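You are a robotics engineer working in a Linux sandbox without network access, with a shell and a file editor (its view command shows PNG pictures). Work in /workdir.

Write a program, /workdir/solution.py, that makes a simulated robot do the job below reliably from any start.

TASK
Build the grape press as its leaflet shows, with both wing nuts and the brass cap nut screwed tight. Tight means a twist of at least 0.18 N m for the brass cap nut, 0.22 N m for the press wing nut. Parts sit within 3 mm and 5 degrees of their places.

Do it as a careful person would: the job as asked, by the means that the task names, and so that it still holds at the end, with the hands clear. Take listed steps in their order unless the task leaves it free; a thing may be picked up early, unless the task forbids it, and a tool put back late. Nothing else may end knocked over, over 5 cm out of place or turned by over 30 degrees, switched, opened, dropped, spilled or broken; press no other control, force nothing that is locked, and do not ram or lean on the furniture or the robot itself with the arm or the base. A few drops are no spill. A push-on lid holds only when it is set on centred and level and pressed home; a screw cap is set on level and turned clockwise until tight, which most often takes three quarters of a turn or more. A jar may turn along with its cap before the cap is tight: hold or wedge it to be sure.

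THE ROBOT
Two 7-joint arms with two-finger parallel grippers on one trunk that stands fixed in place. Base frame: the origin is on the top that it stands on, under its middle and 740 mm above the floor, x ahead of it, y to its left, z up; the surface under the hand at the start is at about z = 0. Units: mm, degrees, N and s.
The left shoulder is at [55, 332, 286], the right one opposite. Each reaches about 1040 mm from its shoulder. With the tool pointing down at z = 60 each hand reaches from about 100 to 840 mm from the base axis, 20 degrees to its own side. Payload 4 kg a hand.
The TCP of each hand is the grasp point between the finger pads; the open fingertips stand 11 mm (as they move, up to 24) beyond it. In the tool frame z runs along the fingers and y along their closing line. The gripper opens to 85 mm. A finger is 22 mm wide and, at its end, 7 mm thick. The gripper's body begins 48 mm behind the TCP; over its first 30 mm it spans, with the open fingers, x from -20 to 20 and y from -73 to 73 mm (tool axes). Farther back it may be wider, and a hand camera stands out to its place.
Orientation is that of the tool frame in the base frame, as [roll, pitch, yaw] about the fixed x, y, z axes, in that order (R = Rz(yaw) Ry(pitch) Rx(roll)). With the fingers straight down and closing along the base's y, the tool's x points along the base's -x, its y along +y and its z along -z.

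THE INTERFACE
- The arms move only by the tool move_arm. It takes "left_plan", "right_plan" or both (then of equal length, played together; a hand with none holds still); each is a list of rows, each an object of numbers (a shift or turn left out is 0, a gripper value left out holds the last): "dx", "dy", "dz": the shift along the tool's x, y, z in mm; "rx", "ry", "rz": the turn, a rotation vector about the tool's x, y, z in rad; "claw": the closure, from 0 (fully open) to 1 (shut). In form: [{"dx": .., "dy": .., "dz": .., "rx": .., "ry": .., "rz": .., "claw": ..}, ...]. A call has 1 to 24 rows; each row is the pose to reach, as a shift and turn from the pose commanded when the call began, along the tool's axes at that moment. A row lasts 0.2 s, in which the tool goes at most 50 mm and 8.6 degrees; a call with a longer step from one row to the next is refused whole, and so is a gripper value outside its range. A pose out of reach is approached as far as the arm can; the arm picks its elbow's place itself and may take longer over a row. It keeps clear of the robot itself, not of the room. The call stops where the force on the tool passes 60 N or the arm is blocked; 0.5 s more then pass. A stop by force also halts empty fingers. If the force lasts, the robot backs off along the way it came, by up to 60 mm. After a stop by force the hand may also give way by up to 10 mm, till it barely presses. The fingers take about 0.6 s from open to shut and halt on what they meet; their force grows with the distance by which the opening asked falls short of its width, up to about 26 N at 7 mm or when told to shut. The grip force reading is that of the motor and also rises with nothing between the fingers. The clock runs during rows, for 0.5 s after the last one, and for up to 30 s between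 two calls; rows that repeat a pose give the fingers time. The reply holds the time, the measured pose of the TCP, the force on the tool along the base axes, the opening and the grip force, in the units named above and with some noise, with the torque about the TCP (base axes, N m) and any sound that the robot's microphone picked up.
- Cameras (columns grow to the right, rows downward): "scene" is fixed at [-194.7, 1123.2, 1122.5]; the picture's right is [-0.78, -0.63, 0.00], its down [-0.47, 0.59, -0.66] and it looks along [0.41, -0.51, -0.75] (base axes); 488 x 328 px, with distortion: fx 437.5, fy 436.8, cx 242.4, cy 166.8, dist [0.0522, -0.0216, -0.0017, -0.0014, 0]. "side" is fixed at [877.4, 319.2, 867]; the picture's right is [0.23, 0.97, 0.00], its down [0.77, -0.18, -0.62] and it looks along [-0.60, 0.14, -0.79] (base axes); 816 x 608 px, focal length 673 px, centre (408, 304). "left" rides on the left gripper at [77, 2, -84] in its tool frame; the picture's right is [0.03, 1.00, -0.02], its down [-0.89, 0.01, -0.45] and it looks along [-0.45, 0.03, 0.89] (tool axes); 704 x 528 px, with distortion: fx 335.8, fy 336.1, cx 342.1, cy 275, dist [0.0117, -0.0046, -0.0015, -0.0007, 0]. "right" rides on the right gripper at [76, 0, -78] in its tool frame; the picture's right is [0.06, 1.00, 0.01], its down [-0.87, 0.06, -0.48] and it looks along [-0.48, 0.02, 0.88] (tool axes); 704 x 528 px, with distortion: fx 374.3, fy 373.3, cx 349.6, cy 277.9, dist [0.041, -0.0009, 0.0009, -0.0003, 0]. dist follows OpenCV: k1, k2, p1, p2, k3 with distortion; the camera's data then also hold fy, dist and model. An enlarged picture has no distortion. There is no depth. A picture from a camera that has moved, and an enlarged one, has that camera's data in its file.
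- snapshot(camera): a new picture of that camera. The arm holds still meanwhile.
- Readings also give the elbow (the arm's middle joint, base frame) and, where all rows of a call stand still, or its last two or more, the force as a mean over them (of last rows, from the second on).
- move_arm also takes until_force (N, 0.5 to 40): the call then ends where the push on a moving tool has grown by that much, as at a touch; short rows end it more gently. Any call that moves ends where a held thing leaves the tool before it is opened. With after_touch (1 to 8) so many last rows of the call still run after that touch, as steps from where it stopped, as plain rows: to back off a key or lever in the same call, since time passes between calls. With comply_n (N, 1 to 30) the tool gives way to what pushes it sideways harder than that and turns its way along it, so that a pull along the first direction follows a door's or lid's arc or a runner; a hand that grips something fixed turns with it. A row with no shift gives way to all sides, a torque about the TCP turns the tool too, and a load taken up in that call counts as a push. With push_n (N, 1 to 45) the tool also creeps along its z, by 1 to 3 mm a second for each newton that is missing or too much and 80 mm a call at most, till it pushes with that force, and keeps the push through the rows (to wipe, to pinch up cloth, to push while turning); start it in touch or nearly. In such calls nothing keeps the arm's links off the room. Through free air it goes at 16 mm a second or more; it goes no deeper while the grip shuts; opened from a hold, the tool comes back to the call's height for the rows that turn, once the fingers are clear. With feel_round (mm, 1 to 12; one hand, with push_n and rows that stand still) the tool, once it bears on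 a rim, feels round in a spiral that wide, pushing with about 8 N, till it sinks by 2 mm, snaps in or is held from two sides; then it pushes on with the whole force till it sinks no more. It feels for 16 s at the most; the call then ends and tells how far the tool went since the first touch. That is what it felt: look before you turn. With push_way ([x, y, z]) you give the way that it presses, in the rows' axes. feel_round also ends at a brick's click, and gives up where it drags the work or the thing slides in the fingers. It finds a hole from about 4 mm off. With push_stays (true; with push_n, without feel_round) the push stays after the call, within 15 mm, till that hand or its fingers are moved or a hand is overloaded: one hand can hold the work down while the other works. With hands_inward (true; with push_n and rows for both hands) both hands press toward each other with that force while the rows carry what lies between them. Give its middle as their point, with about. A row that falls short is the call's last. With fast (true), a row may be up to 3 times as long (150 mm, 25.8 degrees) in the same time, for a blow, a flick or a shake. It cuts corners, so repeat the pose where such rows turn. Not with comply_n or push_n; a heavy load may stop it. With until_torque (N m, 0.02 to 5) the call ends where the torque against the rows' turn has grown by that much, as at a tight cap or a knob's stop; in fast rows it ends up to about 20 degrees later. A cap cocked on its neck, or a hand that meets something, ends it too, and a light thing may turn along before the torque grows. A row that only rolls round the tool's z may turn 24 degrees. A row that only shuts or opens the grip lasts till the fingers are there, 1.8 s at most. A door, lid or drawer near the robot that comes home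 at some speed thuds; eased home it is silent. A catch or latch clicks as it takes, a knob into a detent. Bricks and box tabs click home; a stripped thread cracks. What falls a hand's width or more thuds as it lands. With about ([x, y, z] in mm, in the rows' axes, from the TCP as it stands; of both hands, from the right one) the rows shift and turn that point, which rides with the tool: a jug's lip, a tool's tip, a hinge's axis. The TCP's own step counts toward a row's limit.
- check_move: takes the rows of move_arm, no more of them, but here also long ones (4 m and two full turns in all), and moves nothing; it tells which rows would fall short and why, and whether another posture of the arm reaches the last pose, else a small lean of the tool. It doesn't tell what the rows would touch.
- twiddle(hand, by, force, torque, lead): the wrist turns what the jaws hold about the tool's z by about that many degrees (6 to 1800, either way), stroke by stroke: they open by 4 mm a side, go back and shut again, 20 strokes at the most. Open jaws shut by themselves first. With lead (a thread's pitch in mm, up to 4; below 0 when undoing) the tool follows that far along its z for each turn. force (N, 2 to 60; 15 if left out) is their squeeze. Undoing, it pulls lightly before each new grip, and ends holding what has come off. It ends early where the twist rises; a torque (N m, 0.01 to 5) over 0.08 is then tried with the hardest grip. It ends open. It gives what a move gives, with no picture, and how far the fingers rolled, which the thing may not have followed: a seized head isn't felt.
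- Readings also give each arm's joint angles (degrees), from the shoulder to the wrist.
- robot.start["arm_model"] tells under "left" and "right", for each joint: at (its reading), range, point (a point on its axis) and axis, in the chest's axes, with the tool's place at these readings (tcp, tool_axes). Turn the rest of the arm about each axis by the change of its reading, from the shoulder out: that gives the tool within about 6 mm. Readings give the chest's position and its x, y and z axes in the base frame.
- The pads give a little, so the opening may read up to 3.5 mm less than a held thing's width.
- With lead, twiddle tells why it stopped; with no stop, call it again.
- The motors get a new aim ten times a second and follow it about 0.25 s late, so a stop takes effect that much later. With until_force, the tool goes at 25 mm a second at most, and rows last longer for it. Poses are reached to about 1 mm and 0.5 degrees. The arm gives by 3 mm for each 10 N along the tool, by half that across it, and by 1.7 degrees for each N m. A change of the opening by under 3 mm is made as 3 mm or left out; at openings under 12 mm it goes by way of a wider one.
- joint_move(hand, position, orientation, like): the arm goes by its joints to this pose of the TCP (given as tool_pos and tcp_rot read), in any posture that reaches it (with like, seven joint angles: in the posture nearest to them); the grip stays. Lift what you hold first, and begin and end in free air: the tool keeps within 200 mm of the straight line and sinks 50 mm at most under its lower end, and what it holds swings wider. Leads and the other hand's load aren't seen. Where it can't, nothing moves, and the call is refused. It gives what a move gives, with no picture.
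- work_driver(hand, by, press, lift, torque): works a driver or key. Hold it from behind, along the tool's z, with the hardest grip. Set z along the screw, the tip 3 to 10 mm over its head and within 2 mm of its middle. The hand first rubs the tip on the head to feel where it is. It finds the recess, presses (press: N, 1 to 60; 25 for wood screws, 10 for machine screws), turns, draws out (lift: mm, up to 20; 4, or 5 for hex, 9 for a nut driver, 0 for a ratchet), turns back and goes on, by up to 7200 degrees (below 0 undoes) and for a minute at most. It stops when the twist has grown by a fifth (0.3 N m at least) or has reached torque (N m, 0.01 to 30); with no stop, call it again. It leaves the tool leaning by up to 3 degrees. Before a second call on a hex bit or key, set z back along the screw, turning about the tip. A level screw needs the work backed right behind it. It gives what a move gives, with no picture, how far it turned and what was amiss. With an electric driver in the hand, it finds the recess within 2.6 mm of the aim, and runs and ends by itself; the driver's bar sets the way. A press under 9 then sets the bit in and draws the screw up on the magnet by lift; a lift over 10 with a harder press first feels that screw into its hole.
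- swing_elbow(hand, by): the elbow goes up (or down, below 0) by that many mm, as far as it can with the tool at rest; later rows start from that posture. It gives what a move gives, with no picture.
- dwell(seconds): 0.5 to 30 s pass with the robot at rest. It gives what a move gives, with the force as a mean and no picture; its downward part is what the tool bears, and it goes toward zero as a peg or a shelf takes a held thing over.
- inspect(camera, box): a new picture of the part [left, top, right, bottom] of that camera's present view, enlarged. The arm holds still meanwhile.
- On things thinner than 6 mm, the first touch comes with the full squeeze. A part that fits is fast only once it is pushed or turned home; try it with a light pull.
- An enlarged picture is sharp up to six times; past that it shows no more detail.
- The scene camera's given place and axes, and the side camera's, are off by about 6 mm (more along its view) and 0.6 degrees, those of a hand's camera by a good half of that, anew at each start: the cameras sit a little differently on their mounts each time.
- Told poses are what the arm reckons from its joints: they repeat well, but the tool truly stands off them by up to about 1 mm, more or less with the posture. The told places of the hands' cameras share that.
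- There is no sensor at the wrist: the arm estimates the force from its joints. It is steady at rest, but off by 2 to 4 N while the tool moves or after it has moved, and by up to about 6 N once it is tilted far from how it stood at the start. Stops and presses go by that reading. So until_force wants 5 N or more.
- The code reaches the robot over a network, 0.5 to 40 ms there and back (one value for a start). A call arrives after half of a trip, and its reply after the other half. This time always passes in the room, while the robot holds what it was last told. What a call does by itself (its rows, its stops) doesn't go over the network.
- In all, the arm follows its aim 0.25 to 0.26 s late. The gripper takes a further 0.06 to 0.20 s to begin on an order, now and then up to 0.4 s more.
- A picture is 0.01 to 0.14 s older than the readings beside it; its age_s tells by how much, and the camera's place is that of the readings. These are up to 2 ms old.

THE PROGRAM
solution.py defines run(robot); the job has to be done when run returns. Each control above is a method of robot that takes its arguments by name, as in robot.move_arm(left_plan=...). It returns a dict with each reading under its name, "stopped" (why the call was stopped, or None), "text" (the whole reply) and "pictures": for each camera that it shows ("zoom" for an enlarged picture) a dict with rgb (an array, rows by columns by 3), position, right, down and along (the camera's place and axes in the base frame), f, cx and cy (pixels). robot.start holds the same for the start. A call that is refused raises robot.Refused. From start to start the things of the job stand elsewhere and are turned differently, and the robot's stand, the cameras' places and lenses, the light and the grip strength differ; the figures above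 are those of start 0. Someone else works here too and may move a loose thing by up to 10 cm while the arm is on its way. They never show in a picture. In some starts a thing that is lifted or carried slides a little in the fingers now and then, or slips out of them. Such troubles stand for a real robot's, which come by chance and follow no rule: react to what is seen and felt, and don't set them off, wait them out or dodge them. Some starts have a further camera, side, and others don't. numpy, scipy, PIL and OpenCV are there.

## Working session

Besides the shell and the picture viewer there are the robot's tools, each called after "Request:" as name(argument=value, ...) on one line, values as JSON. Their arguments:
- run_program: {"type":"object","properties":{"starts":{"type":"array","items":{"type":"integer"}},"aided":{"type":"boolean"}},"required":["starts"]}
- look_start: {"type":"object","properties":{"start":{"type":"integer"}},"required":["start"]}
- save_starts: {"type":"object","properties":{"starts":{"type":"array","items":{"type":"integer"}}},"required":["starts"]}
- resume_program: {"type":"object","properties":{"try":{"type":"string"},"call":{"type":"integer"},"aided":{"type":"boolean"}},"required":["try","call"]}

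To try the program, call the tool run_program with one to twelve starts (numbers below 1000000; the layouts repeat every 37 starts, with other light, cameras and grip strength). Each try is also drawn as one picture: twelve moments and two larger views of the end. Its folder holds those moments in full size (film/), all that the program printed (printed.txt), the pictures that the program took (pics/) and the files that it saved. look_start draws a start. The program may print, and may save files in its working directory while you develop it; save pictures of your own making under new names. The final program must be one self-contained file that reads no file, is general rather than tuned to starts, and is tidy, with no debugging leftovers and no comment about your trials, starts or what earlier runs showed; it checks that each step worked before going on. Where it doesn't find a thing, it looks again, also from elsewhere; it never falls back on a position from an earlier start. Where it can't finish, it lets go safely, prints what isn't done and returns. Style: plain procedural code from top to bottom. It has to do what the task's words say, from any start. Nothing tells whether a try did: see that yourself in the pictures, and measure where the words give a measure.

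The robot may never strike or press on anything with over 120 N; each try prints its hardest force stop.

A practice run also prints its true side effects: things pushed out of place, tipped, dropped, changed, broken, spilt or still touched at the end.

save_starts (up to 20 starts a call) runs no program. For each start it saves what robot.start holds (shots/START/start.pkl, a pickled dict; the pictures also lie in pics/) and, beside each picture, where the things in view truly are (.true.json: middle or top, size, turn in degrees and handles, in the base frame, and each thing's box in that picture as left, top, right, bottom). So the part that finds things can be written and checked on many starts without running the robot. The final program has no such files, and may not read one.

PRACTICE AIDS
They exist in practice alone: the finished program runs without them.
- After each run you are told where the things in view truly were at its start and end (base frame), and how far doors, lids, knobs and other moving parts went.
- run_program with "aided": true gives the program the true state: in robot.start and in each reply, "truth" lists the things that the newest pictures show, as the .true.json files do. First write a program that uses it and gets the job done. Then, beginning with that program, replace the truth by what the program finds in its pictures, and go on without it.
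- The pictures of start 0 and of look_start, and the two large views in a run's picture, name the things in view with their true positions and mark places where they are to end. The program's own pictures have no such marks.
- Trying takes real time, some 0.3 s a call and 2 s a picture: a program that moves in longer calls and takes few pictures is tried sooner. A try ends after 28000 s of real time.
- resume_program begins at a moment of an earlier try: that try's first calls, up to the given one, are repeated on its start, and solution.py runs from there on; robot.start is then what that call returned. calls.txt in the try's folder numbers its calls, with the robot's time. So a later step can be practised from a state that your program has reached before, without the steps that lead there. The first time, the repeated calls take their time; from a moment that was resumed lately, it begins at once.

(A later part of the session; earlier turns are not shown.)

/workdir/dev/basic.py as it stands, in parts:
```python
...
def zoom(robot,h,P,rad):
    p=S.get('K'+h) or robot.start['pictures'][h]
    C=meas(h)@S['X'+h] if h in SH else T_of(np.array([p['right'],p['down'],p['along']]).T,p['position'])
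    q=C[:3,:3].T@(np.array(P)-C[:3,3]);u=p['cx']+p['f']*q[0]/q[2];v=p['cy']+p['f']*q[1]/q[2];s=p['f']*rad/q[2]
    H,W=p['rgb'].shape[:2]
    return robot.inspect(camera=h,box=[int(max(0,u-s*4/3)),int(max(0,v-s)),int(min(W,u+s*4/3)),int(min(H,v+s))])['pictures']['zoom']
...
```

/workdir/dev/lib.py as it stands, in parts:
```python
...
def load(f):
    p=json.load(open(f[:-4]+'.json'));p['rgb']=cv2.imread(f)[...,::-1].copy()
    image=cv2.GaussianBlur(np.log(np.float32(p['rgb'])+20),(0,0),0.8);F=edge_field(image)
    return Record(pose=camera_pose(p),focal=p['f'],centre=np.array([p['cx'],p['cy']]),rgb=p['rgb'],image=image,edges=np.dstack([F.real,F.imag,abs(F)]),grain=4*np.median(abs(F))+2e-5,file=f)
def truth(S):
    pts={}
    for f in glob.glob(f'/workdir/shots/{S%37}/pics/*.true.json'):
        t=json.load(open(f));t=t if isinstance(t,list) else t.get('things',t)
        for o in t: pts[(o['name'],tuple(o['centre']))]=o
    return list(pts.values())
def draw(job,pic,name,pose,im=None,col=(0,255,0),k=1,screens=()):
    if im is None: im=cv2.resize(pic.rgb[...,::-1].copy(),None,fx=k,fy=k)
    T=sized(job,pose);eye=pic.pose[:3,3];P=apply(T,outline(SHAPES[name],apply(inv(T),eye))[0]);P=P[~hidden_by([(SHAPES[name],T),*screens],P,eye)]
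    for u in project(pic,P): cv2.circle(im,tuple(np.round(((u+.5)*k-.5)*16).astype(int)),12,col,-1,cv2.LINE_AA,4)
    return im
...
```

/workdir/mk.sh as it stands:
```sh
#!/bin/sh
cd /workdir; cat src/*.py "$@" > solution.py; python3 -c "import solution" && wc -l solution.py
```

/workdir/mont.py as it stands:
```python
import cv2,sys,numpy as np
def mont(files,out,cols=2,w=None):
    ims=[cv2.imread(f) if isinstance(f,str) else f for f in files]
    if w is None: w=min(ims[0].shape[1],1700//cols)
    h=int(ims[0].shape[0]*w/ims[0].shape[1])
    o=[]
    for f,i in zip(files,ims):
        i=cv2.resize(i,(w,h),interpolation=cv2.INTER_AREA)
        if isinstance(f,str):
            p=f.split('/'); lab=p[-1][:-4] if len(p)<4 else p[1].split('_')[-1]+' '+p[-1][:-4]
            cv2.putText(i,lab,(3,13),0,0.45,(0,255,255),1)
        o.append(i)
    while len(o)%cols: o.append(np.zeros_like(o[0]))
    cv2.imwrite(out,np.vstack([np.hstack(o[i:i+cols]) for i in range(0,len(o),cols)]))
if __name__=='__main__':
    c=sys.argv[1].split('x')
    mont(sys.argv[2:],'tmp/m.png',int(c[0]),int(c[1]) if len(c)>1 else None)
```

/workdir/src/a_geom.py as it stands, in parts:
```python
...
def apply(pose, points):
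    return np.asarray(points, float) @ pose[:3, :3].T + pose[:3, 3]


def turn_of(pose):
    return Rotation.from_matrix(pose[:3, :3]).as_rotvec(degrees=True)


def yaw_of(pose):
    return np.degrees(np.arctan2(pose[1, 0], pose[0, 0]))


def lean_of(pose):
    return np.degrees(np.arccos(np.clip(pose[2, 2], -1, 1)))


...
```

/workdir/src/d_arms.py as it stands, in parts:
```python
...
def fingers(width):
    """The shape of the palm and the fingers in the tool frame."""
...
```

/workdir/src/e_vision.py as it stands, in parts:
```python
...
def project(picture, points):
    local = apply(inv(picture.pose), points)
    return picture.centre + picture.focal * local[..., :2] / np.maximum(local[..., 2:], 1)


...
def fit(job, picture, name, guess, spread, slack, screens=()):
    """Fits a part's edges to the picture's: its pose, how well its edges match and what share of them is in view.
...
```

```bash
cd /workdir; for s in 3 5 9 15; do grep -v '^ *$' runs/010_start$s/printed.txt | cut -c1-520; done; python3 - <<'E'
exec(open('dev/lib.py').read())
for S in (3,5,9,15):
    t=truth(S);print(S,[(o['name'][:8],o['foot_top_z']) for o in t if 'stave' not in o['name']],[o['size'] for o in t if 'cross' in o['name']])
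E
```

```text
[t11 w13 p2] base (309.5 -43.4 0.0 y84.4 l0.0) 0.9193602345382043
  calib n 14 rms [0.44 0.49 0.41 0.65 0.76 0.61] [ 6.94  5.17 -0.27  0.01  1.51 -0.31  0.47  6.16 -0.25 -0.54  0.31  1.87 -0.52 -6.61  0.26  0.34  0.14]
[t59 w62 p16] calibrated True (305.1 -36.0 -0.3 y84.4 l0.0) 0.9332
[t99 w115 p26] survey leaflet (593.2 -87.8 -0.3 y14.0 l0.0) base(305.1 -36.0 -0.3 y84.4 l0.0) full rack(527.3 272.4 0.4 y-54.1 l0.1) crossbar(240.3 191.8 0.1 y31.1 l0.1) hoop(61.8 -156.3 -0.4 y-0.4 l0.0) strainer(529.1 -290.2 -0.1 y-0.0 l0.0) handle(410.8 -164.8 -1.0 y37.5 l0.0) wing nut(351.4 -346.2 -0.3 y12.6 l0.0) wing nut(112.8 56.9 -0.3 y-82.1 l0.0) washer(255.2 -436.8 -0.3 y0.0 l0.0) washer(267.3 -225.3 -0.2 y-0.0 l0.0) cap nut(524.8 18.1 -0.4 y0.0 l0.0)
[t112 w123 p27] staves (557.1 328.4 9.7 y-54.6 l0.1) (578.0 270.2 9.7 y-54.2 l0.0) (515.6 223.2 9.7 y-54.3 l0.9) (610.0 293.2 9.7 y-54.1 l0.1) (484.0 200.7 9.7 y-53.0 l0.9) (547.6 246.2 9.8 y-54.0 l1.0) (573.7 343.1 9.7 y-54.2 l0.0) (510.5 297.4 9.7 y-53.3 l0.3) (478.4 274.2 9.7 y-55.9 l0.1) (447.0 251.6 9.7 y-52.2 l0.4)
[t112 w123 p27] END
[t18 w24 p4] base (456.6 -101.2 0.0 y54.9 l0.0) 0.9728155846314951
  calib n 14 rms [0.66 1.08 0.64 1.71 2.26 0.71] [-6.26 -2.89 -2.91  0.02  0.21 -3.55 -0.63 -2.04 -0.43 -0.01 -0.22  1.29 -1.39  2.22 -0.27  0.16  0.06]
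[t72 w79 p18] calibrated True (455.4 -108.0 -2.9 y54.9 l0.0) 0.9749
[t152 w163 p32] survey leaflet (580.6 211.8 -2.9 y88.0 l0.0) base(455.4 -108.0 -2.9 y54.9 l0.0) full rack(244.7 173.8 -2.4 y-78.2 l0.1) crossbar(196.1 -131.8 -2.9 y-71.8 l0.0) hoop(658.5 104.9 -4.0 y-177.4 l0.0) strainer(655.7 -200.1 -2.7 y-0.0 l0.0) handle(443.6 144.5 -3.5 y30.1 l0.0) wing nut(759.9 -8.0 -2.9 y-26.6 l0.0) wing nut(690.4 -110.4 -3.0 y-67.5 l0.0) washer(634.2 -18.2 -2.9 y-0.0 l0.0) washer(733.1 -77.0 -2.9 y-0.0 l0.0) cap nut(618.6 -61.9 -3.0 y0.0 l0.0)
[t203 w199 p36] staves (209.5 133.8 7.3 y-78.3 l0.3) (250.3 142.2 7.4 y-77.4 l0.1) (317.2 221.2 7.3 y-78.5 l0.6) (236.7 205.6 7.4 y-78.1 l0.2) (157.3 189.0 7.3 y-78.0 l0.3) (290.4 150.5 7.3 y-74.7 l0.2) (169.6 125.4 7.3 y-79.4 l0.3) (277.5 213.1 7.4 y-78.1 l0.5) (196.3 196.9 7.4 y-78.4 l0.3) (242.7 179.3 7.5 y-79.6 l0.8)
[t203 w199 p36] END
[t20 w22 p3] base (175.3 555.6 0.0 y-90.0 l0.0) 0.9838113374237475
  calib n 7 rms [0.29 0.99 0.51 1.07 1.44 1.6 ] [-4.55 -2.9  -0.55 -0.12 -0.27 -2.14 -3.44  0.89  0.04 -0.21  0.01  0.    0.    0.    0.    0.    0.  ]
[t46 w49 p10] calibrated True (172.4 560.2 -0.5 y-90.2 l0.0) 0.9812
[t86 w104 p20] survey leaflet (464.3 456.6 -0.5 y12.0 l0.0) base(172.4 560.2 -0.5 y-90.2 l0.0) full rack(113.3 773.4 0.4 y-87.4 l0.1) crossbar(291.9 792.7 -0.2 y-65.8 l0.0) hoop(372.2 376.1 -1.2 y-67.0 l0.0) strainer(-19.3 438.5 -0.3 y-0.0 l0.0) handle(346.5 626.1 -1.0 y2.1 l0.0) wing nut(178.5 289.5 -0.6 y0.3 l0.0) wing nut(-24.3 252.0 -0.6 y-13.8 l0.0) washer(94.7 214.3 -0.6 y0.0 l0.0) washer(157.4 340.7 -0.6 y0.0 l0.0) cap nut(209.6 395.9 -0.6 y0.0 l0.0)
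[t96 w110 p21] staves (74.0 737.8 9.4 y-87.3 l0.3) (-11.1 799.2 9.4 y-83.8 l0.2) (156.7 741.0 9.4 y-87.8 l0.4) (154.1 806.4 9.4 y-88.0 l0.1) (33.3 734.6 9.4 y-87.7 l0.9) (30.5 800.9 9.4 y-87.3 l0.0) (-8.4 733.6 9.4 y-84.6 l0.5) (112.8 804.5 9.4 y-87.8 l0.1) (114.9 738.4 9.4 y-87.8 l0.9) (89.2 804.7 9.4 y-87.7 l0.5)
[t96 w110 p21] END
[t12 w11 p1] base (343.0 374.1 0.0 y169.1 l0.0) 0.9681290873090262
  calib n 14 rms [0.63 0.41 0.28 1.57 1.33 0.99] [ 5.41 -4.82 -6.7  -0.24  2.09 -0.95 -2.85  9.69 -0.07 -0.08  0.28  2.13  1.05 -2.   -0.33 -0.17  0.1 ]
[t62 w63 p15] calibrated True (338.6 379.9 -6.7 y168.8 l0.0) 0.9883
[t131 w142 p29] survey leaflet (616.0 128.3 -6.7 y-14.0 l0.0) base(338.6 379.9 -6.7 y168.8 l0.0) full rack(401.9 531.3 -6.7 y75.8 l0.1) crossbar(611.0 508.0 -6.7 y69.2 l0.1) hoop(417.3 99.1 -7.1 y82.8 l0.0) strainer(162.7 184.9 -7.2 y0.1 l0.0) handle(508.0 207.6 -6.9 y-19.5 l0.0) wing nut(514.0 341.5 -6.8 y-10.5 l0.0) wing nut(278.4 44.6 -6.8 y-72.8 l0.0) washer(145.5 26.5 -6.8 y0.0 l0.0) washer(104.3 -67.4 -6.7 y0.0 l0.0) cap nut(268.7 102.9 -6.8 y0.0 l0.0)
[t139 w147 p30] staves (449.4 552.7 3.0 y75.8 l0.2) (427.6 562.2 3.0 y76.9 l0.3) (329.3 583.0 3.0 y76.2 l0.5) (473.8 480.1 3.0 y76.3 l0.3) (313.4 520.4 2.9 y76.2 l0.4) (488.5 541.3 3.1 y75.6 l1.3) (393.6 500.2 3.0 y75.0 l0.3) (335.4 515.0 3.0 y77.8 l0.1) (388.1 570.2 3.0 y75.4 l0.2) (432.8 490.5 3.0 y75.9 l0.6)
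[t139 w147 p30] END
3 [('grape pr', [-1.0, 182.0]), ('strainer', [-1.0, 21.0]), ('basket h', [-1.0, 30.0]), ('press cr', [-1.0, 94.0]), ('spindle ', [-1.0, 12.0]), ('thick wa', [-1.0, 6.0])] [[221.0, 88.0, 95.0]]
5 [('grape pr', [-3.0, 190.0]), ('strainer', [-3.0, 21.0]), ('basket h', [-3.0, 30.0]), ('press cr', [-3.0, 97.0]), ('spindle ', [-3.0, 11.0]), ('thick wa', [-3.0, 5.0])] [[233.0, 93.0, 100.0]]
9 [('grape pr', [-2.0, 190.0]), ('strainer', [-2.0, 22.0]), ('basket h', [-2.0, 31.0]), ('press cr', [-2.0, 97.0]), ('spindle ', [-2.0, 12.0]), ('thick wa', [-2.0, 6.0])] [[232.0, 92.0, 99.0]]
15 [('grape pr', [-7.0, 186.0]), ('strainer', [-7.0, 17.0]), ('basket h', [-7.0, 26.0]), ('press cr', [-7.0, 93.0]), ('spindle ', [-7.0, 7.0]), ('thick wa', [-7.0, 1.0])] [[233.0, 93.0, 100.0]]
```

```bash
cd /workdir && cat >> dev/lib.py <<'E'
def opened(run):
    run=glob.glob(f'/workdir/runs/{run}')[0];L=pickle.load(open(run+'/log.pkl','rb'));job=Record(**L['job']);F=sorted(glob.glob(run+'/pics/*zoom.png'),key=lambda f:int(f.split('/')[-1].split('_')[0]))
    F=F[len(F)-len(L['pics']):]
    def pic(n):
        p=load(F[n]);d=L['pics'][n];p.tool=d['tool'];p.hand=d['hand'];p.pose=d['tool']@job.cameras[p.hand].mount;p.pose0=d['pose'];p.fingers=(fingers(round(d['w'])),p.tool);p.n=n;p.things=d['things'];return p
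    return job,L,pic
def ps(T): return '(%.1f %.1f %.1f y%.1f l%.1f)'%(*T[:3,3],yaw_of(T),lean_of(T) if T[2,2]>-.3 else 180-lean_of(T))
E
cat > dev/t9.py <<'E'
exec(open('dev/lib.py').read())
job,L,pic=opened(sys.argv[1]);ims=[]
for n in range(len(L['pics'])):
    f=[f for f in L['fits'] if f[0]==n and f[1]=='base' and f[7][0]==15]
    if not f: continue
    f=max(f,key=lambda f:f[4]);p=pic(n);seen=inv(p.pose0)@f[3];seen[:3,3]*=job.size/f[6];E=inv(p.tool)@job.base.pose@inv(seen)@inv(job.cameras[p.hand].mount)
    r=fit(job,p,'base',job.base.pose,(9,9,9,1,1,1),2);E2=inv(p.tool)@job.base.pose@inv(r.pose)@p.tool
    print(n,p.hand[0],ps(p.tool),'%.2f %.2f'%f[4:6],E[:3,3],turn_of(E),'| %.2f'%r.score,E2[:3,3],turn_of(E2),(inv(job.base.pose)@r.pose)[:3,3],turn_of(inv(job.base.pose)@r.pose))
    ims.append(draw(job,p,'base',r.pose))
mont(ims[::4],'tmp/m.png',2,704)
E
python3 dev/t9.py 010_start5
```

```text
4 r (472.2 -99.6 395.1 y179.8 l0.3) 0.57 1.00 [ 0.78  0.07 -0.13] [ 0.21 -0.16 -0.01] | 0.57 [ 0.79  0.06 -0.13] [ 0.2  -0.16 -0.01] [ 0.93  1.04 -0.11] [ 0.25 -0.08 -0.01]
5 r (458.8 -235.1 365.9 y90.1 l22.5) 0.58 0.99 [ 0.08 -0.36 -0.22] [ 0.02 -0.28 -0.02] | 0.58 [ 0.11 -0.37 -0.22] [ 0.02 -0.29 -0.02] [1.78 0.67 0.39] [ 0.16 -0.24 -0.02]
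6 r (345.3 -112.9 375.6 y118.4 l22.1) 0.58 1.00 [-0.01 -0.41  0.37] [ 0.06 -0.28 -0.03] | 0.58 [ 0.02 -0.42  0.36] [ 0.05 -0.28 -0.03] [1.44 1.53 0.32] [ 0.23 -0.16  0.08]
7 r (444.8 -111.8 394.6 y29.7 l0.4) 0.61 1.00 [-0.51  0.43 -0.35] [-0.11  0.01  0.03] | 0.61 [-0.51  0.42 -0.36] [-0.11  0.01  0.03] [ 0.88  0.88 -0.36] [ 0.1  -0.03  0.03]
8 r (357.8 -180.8 370.3 y-31.3 l22.2) 0.58 1.00 [-0.05  1.2   0.37] [-0.08  0.07 -0.04] | 0.59 [-0.04  1.19  0.38] [-0.08  0.07 -0.04] [1.46 0.65 0.89] [ 0.09 -0.08 -0.  ]
9 r (539.1 -169.6 376.7 y-91.9 l21.9) 0.56 1.00 [-0.12 -1.09  0.54] [-0.17  0.24  0.  ] | 0.56 [-0.11 -1.1   0.55] [-0.17  0.23  0.  ] [1.22 0.57 0.78] [-0.   -0.27 -0.1 ]
10 r (362.5 -5.1 366.3 y-60.9 l22.1) 0.58 1.00 [ 0.05  0.25 -0.38] [0.06 0.12 0.11] | 0.59 [ 0.06  0.26 -0.39] [0.06 0.12 0.1 ] [ 0.2   0.67 -0.67] [0.14 0.04 0.09]
11 l (474.9 -26.8 395.8 y121.9 l21.9) 0.51 1.00 [-0.17  0.11  0.09] [ 0.01 -0.13  0.  ] | 0.51 [-0.14  0.12  0.09] [ 0.01 -0.14  0.  ] [ 0.43  1.04 -0.1 ] [ 0.12 -0.07 -0.02]
12 l (418.0 -17.6 388.8 y58.6 l21.9) 0.53 0.98 [-0.14 -0.21 -0.16] [-0.12  0.01 -0.04] | 0.53 [-0.12 -0.21 -0.15] [-0.12  0.01 -0.04] [-0.09  0.53 -0.27] [ 0.1   0.01 -0.08]
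13 l (403.9 -116.5 398.1 y29.7 l0.1) 0.53 1.00 [ 0.31  0.28 -0.41] [-0.1  -0.02  0.02] | 0.53 [ 0.34  0.29 -0.41] [-0.1  -0.03  0.02] [ 0.3   0.96 -0.42] [ 0.08 -0.07  0.02]
14 l (416.7 -62.8 398.7 y-29.9 l0.1) 0.54 1.00 [ 0.17 -0.44  0.18] [-0.12  0.12  0.02] | 0.53 [ 0.21 -0.45  0.17] [-0.12  0.11  0.02] [0.3  1.01 0.02] [ 0.12 -0.11  0.02]
15 l (348.3 -47.6 379.8 y-89.9 l22.3) 0.54 1.00 [-0.58 -0.34  0.21] [ 0.07  0.2  -0.  ] | 0.54 [-0.57 -0.34  0.21] [ 0.07  0.2  -0.  ] [ 0.2   1.12 -0.27] [ 0.17 -0.11  0.07]
16 l (494.8 56.5 359.5 y-122.0 l22.1) 0.53 0.95 [ 0.33  0.01 -0.35] [ 0.23 -0.    0.07] | 0.53 [ 0.35  0.05 -0.37] [ 0.24 -0.01  0.07] [-0.    1.48 -0.62] [ 0.24  0.03 -0.02]
17 l (372.6 -139.8 389.1 y148.1 l22.2) 0.54 1.00 [-0.01  0.7   0.36] [ 0.09 -0.14 -0.12] | 0.54 [0.03 0.72 0.35] [ 0.1  -0.14 -0.12] [-0.07  1.08  0.19] [ 0.17 -0.11 -0.05]
```

```bash
cd /workdir && for s in 3 9 15; do python3 dev/t9.py 010_start$s | sed 's/\] \[[^|]*|.*\] \(\[[^]]*\] \[[^]]*\]\)$/] \1/' | cut -c1-130; echo; done;  python3 dev/t9.py 010_start5 >/dev/null
```

```text
2 r (301.5 -69.1 392.4 y179.9 l0.0) 0.54 1.00 [ 0.16  0.45 -0.05] [-0.34  0.37 -0.03] [ 0.07 -0.01  0.08]
3 r (368.7 -132.2 374.8 y119.0 l21.9) 0.54 1.00 [ 0.16 -0.18  0.31] [-0.25 -0.33  0.18] [-0.    0.03  0.  ]
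4 r (284.4 -34.0 392.5 y89.8 l0.2) 0.53 1.00 [-0.38 -0.25  0.44] [0.16 0.44 0.39] [0.1  0.04 0.06]
5 r (305.6 -138.8 378.4 y28.2 l21.9) 0.55 1.00 [ 0.27 -0.2  -0.08] [-0.39  0.08 -0.22] [ 0.01  0.02 -0.04]
6 r (319.5 -19.7 392.4 y-0.1 l0.2) 0.53 1.00 [-0.19  0.37  0.01] [-0.04 -0.06  0.03] [ 0.02  0.05 -0.  ]
7 r (335.0 -38.1 392.1 y-59.9 l0.3) 0.56 1.00 [-0.3  -0.19 -0.33] [ 0.01  0.33 -0.31] [ 0.05 -0.05 -0.08]
8 r (326.3 -180.3 361.6 y-121.9 l22.3) 0.55 1.00 [ 0.26  0.15 -0.28] [-0.48 -0.28 -0.5 ] [-0.    0.12 -0.01]
9 l (446.5 13.5 368.7 y121.1 l21.9) 0.57 1.00 [-0.06  0.24  0.22] [-0.15  0.58  0.48] [ 0.06  0.02 -0.02]
10 l (307.9 -102.3 397.4 y60.1 l0.1) 0.55 0.99 [0.33 0.34 0.1 ] [-0.22  0.6   0.1 ] [ 0.03  0.01 -0.06]
11 l (260.2 -73.1 397.3 y0.2 l0.4) 0.57 1.00 [-0.17  0.1   0.03] [0.09 0.05 0.01] [0.03 0.01 0.01]
12 l (251.5 78.8 375.6 y-28.4 l22.3) 0.59 1.00 [ 0.01 -0.18 -0.04] [-0.04  0.79 -0.14] [ 0.11 -0.02 -0.02]
13 l (259.4 -14.0 397.7 y-59.8 l0.4) 0.58 1.00 [ 0.13 -0.15 -0.06] [-0.34  0.38 -0.05] [ 0.03  0.06 -0.  ]
14 l (310.0 14.8 398.3 y-120.2 l0.2) 0.57 1.00 [ 0.01 -0.06 -0.03] [-0.07  0.47 -0.  ] [ 0.06  0.01 -0.01]
15 l (360.2 -15.3 397.5 y179.9 l0.4) 0.53 1.00 [-0.26 -0.26 -0.17] [-0.   0.6 -0.1] [0.05 0.02 0.05]

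3 l (276.0 533.1 367.8 y-179.8 l22.1) 0.51 1.00 [ 0.11  0.24 -0.12] [ 0.66 -0.74  0.03] [-0.12 -0.07 -0.01]
4 l (228.7 475.6 371.1 y118.5 l21.9) 0.54 0.96 [-0.09  1.11 -0.05] [ 0.35 -1.25  0.16] [-0.04  0.02 -0.  ]
5 l (157.7 650.8 370.1 y-179.7 l22.1) 0.57 1.00 [ 0.23 -0.31  0.48] [-0.08 -0.05  0.42] [-0.07 -0.06  0.09]
6 l (234.7 654.8 363.7 y92.2 l22.3) 0.57 0.98 [-0.08 -0.41 -0.07] [ 0.55  0.33 -0.02] [-0.03 -0.08  0.08]
7 l (178.6 583.4 383.9 y29.8 l0.2) 0.54 1.00 [ 0.14 -0.14 -0.21] [ 1.11 -0.77 -0.13] [-0.11 -0.13 -0.  ]
8 l (277.8 424.6 395.5 y-121.0 l22.0) 0.47 1.00 [-0.08 -0.22 -0.18] [ 0.06 -1.57  0.21] [-0.26 -0.07 -0.2 ]
9 l (118.7 635.2 371.2 y-60.9 l21.7) 0.54 0.98 [-0.19  0.26  0.35] [-0.51 -0.17  0.28] [-0.06  0.06  0.01]

1 r (333.2 271.4 368.0 y-179.9 l21.8) 0.51 1.00 [-0.53 -0.36  0.15] [ 0.32  1.11 -0.1 ] [ 0.2   0.02 -0.04]
2 r (342.9 274.5 368.8 y151.7 l21.8) 0.53 0.96 [-0.31  0.29 -0.15] [ 0.02  0.34 -0.25] [ 0.04  0.03 -0.07]
3 r (351.0 271.9 367.1 y121.8 l22.1) 0.54 0.99 [ 0.61 -0.19 -0.03] [-0.46  0.58 -0.27] [ 0.05 -0.03 -0.04]
4 r (357.2 267.5 366.7 y90.2 l22.1) 0.56 1.00 [0.07 0.13 0.02] [-0.08  0.11 -0.03] [-0.    0.03  0.02]
5 r (361.0 258.9 361.7 y58.2 l22.0) 0.55 1.00 [ 0.04 -0.15 -0.08] [-0.51  0.17 -0.19] [ 0.02  0.06 -0.01]
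6 r (364.5 222.3 403.4 y-0.2 l22.2) 0.50 1.00 [-0.3   0.09  0.04] [-0.71  0.52 -0.21] [0.09 0.07 0.03]
7 r (325.9 219.0 401.2 y-89.9 l21.8) 0.46 1.00 [0.61 0.2  0.02] [-0.52  0.99 -0.39] [0.22 0.09 0.07]
8 l (466.3 444.0 363.8 y148.7 l22.1) 0.58 0.96 [ 0.17 -0.11  0.  ] [-0.54 -0.11 -0.17] [ 0.04  0.1  -0.19]
9 l (353.1 201.3 404.8 y90.2 l22.1) 0.59 1.00 [-0.02 -0.21 -0.29] [-0.58  0.8  -0.71] [0.13 0.06 0.01]
10 l (264.0 419.6 384.2 y88.1 l22.0) 0.60 1.00 [0.15 0.31 0.13] [-0.59 -0.12  0.25] [-0.03  0.13  0.07]
11 l (312.3 346.4 394.4 y29.9 l0.3) 0.54 1.00 [ 0.12 -0.2  -0.21] [-1.15  0.58 -0.17] [0.05 0.16 0.01]
12 l (303.0 506.0 364.2 y-28.1 l22.5) 0.60 0.97 [0.02 0.19 0.2 ] [-1.09 -0.2   0.3 ] [0.02 0.15 0.04]
13 l (356.4 413.7 394.3 y-120.0 l0.3) 0.59 1.00 [-0.26  0.09  0.  ] [-0.68  0.65  0.02] [0.06 0.09 0.04]
14 l (384.8 261.3 373.8 y-179.5 l22.0) 0.53 0.98 [-0.18 -0.06  0.2 ] [-0.76  1.49 -0.36] [ 0.22  0.13 -0.04]
```

```bash
cd /workdir && cat > dev/t10.py <<'E'
exec(open('dev/lib.py').read())
ims=[]
for run in sys.argv[1:]:
  job,L,pic=opened(run)
  for n in sorted({f[0] for f in L['fits'] if f[1]=='stave'})[:3]:
    p=pic(n);im=p.rgb[...,::-1].copy();F=sorted([f for f in L['fits'] if f[0]==n and f[1]=='stave'],key=lambda f:-f[4])
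    print(run,n,np.array([f[4] for f in F]))
    for f in F[:14]:
        u=project(p,apply(f[3],(0,0,97))).astype(int);cv2.circle(im,tuple(u),2,(0,255,0),-1);cv2.putText(im,'%d'%(100*f[4]),tuple(u+8),0,.5,(0,255,255),1)
    ims.append(im)
mont(ims,'tmp/m.png',3,640)
E
python3 dev/t10.py 010_start5 010_start3 010_start9 010_start15
```

```text
010_start5 32 [0.52 0.5  0.5  0.44 0.44 0.43 0.39 0.38 0.33 0.25 0.23 0.22 0.2  0.19 0.18 0.18 0.17 0.17 0.16 0.15 0.14 0.09 0.06 0.06 0.06]
010_start5 33 [0.51 0.46 0.45 0.44 0.43 0.43 0.4  0.4  0.39 0.28 0.28 0.22 0.22 0.19 0.19 0.18 0.18 0.18 0.17 0.15 0.14 0.14 0.08 0.08 0.05]
010_start5 34 [0.57 0.57 0.57 0.54 0.53 0.51 0.51 0.49 0.43 0.3  0.27 0.26 0.25 0.2  0.18 0.18 0.17 0.17 0.14 0.14 0.13 0.12 0.1  0.09 0.09]
010_start3 26 [0.57 0.55 0.53 0.53 0.52 0.51 0.49 0.49 0.48 0.42 0.35 0.28 0.26 0.19 0.19 0.18 0.14 0.11 0.11 0.1  0.09 0.08 0.08 0.06 0.06]
010_start9 20 [0.5  0.46 0.46 0.44 0.41 0.4  0.38 0.38 0.37 0.32 0.28 0.21 0.19 0.17 0.16 0.12 0.12 0.11 0.11 0.09 0.08 0.06 0.06 0.05 0.03]
010_start15 29 [0.54 0.51 0.51 0.5  0.48 0.47 0.47 0.47 0.46 0.45 0.26 0.25 0.23 0.22 0.2  0.19 0.18 0.17 0.17 0.17 0.16 0.13 0.13 0.06 0.02]
```

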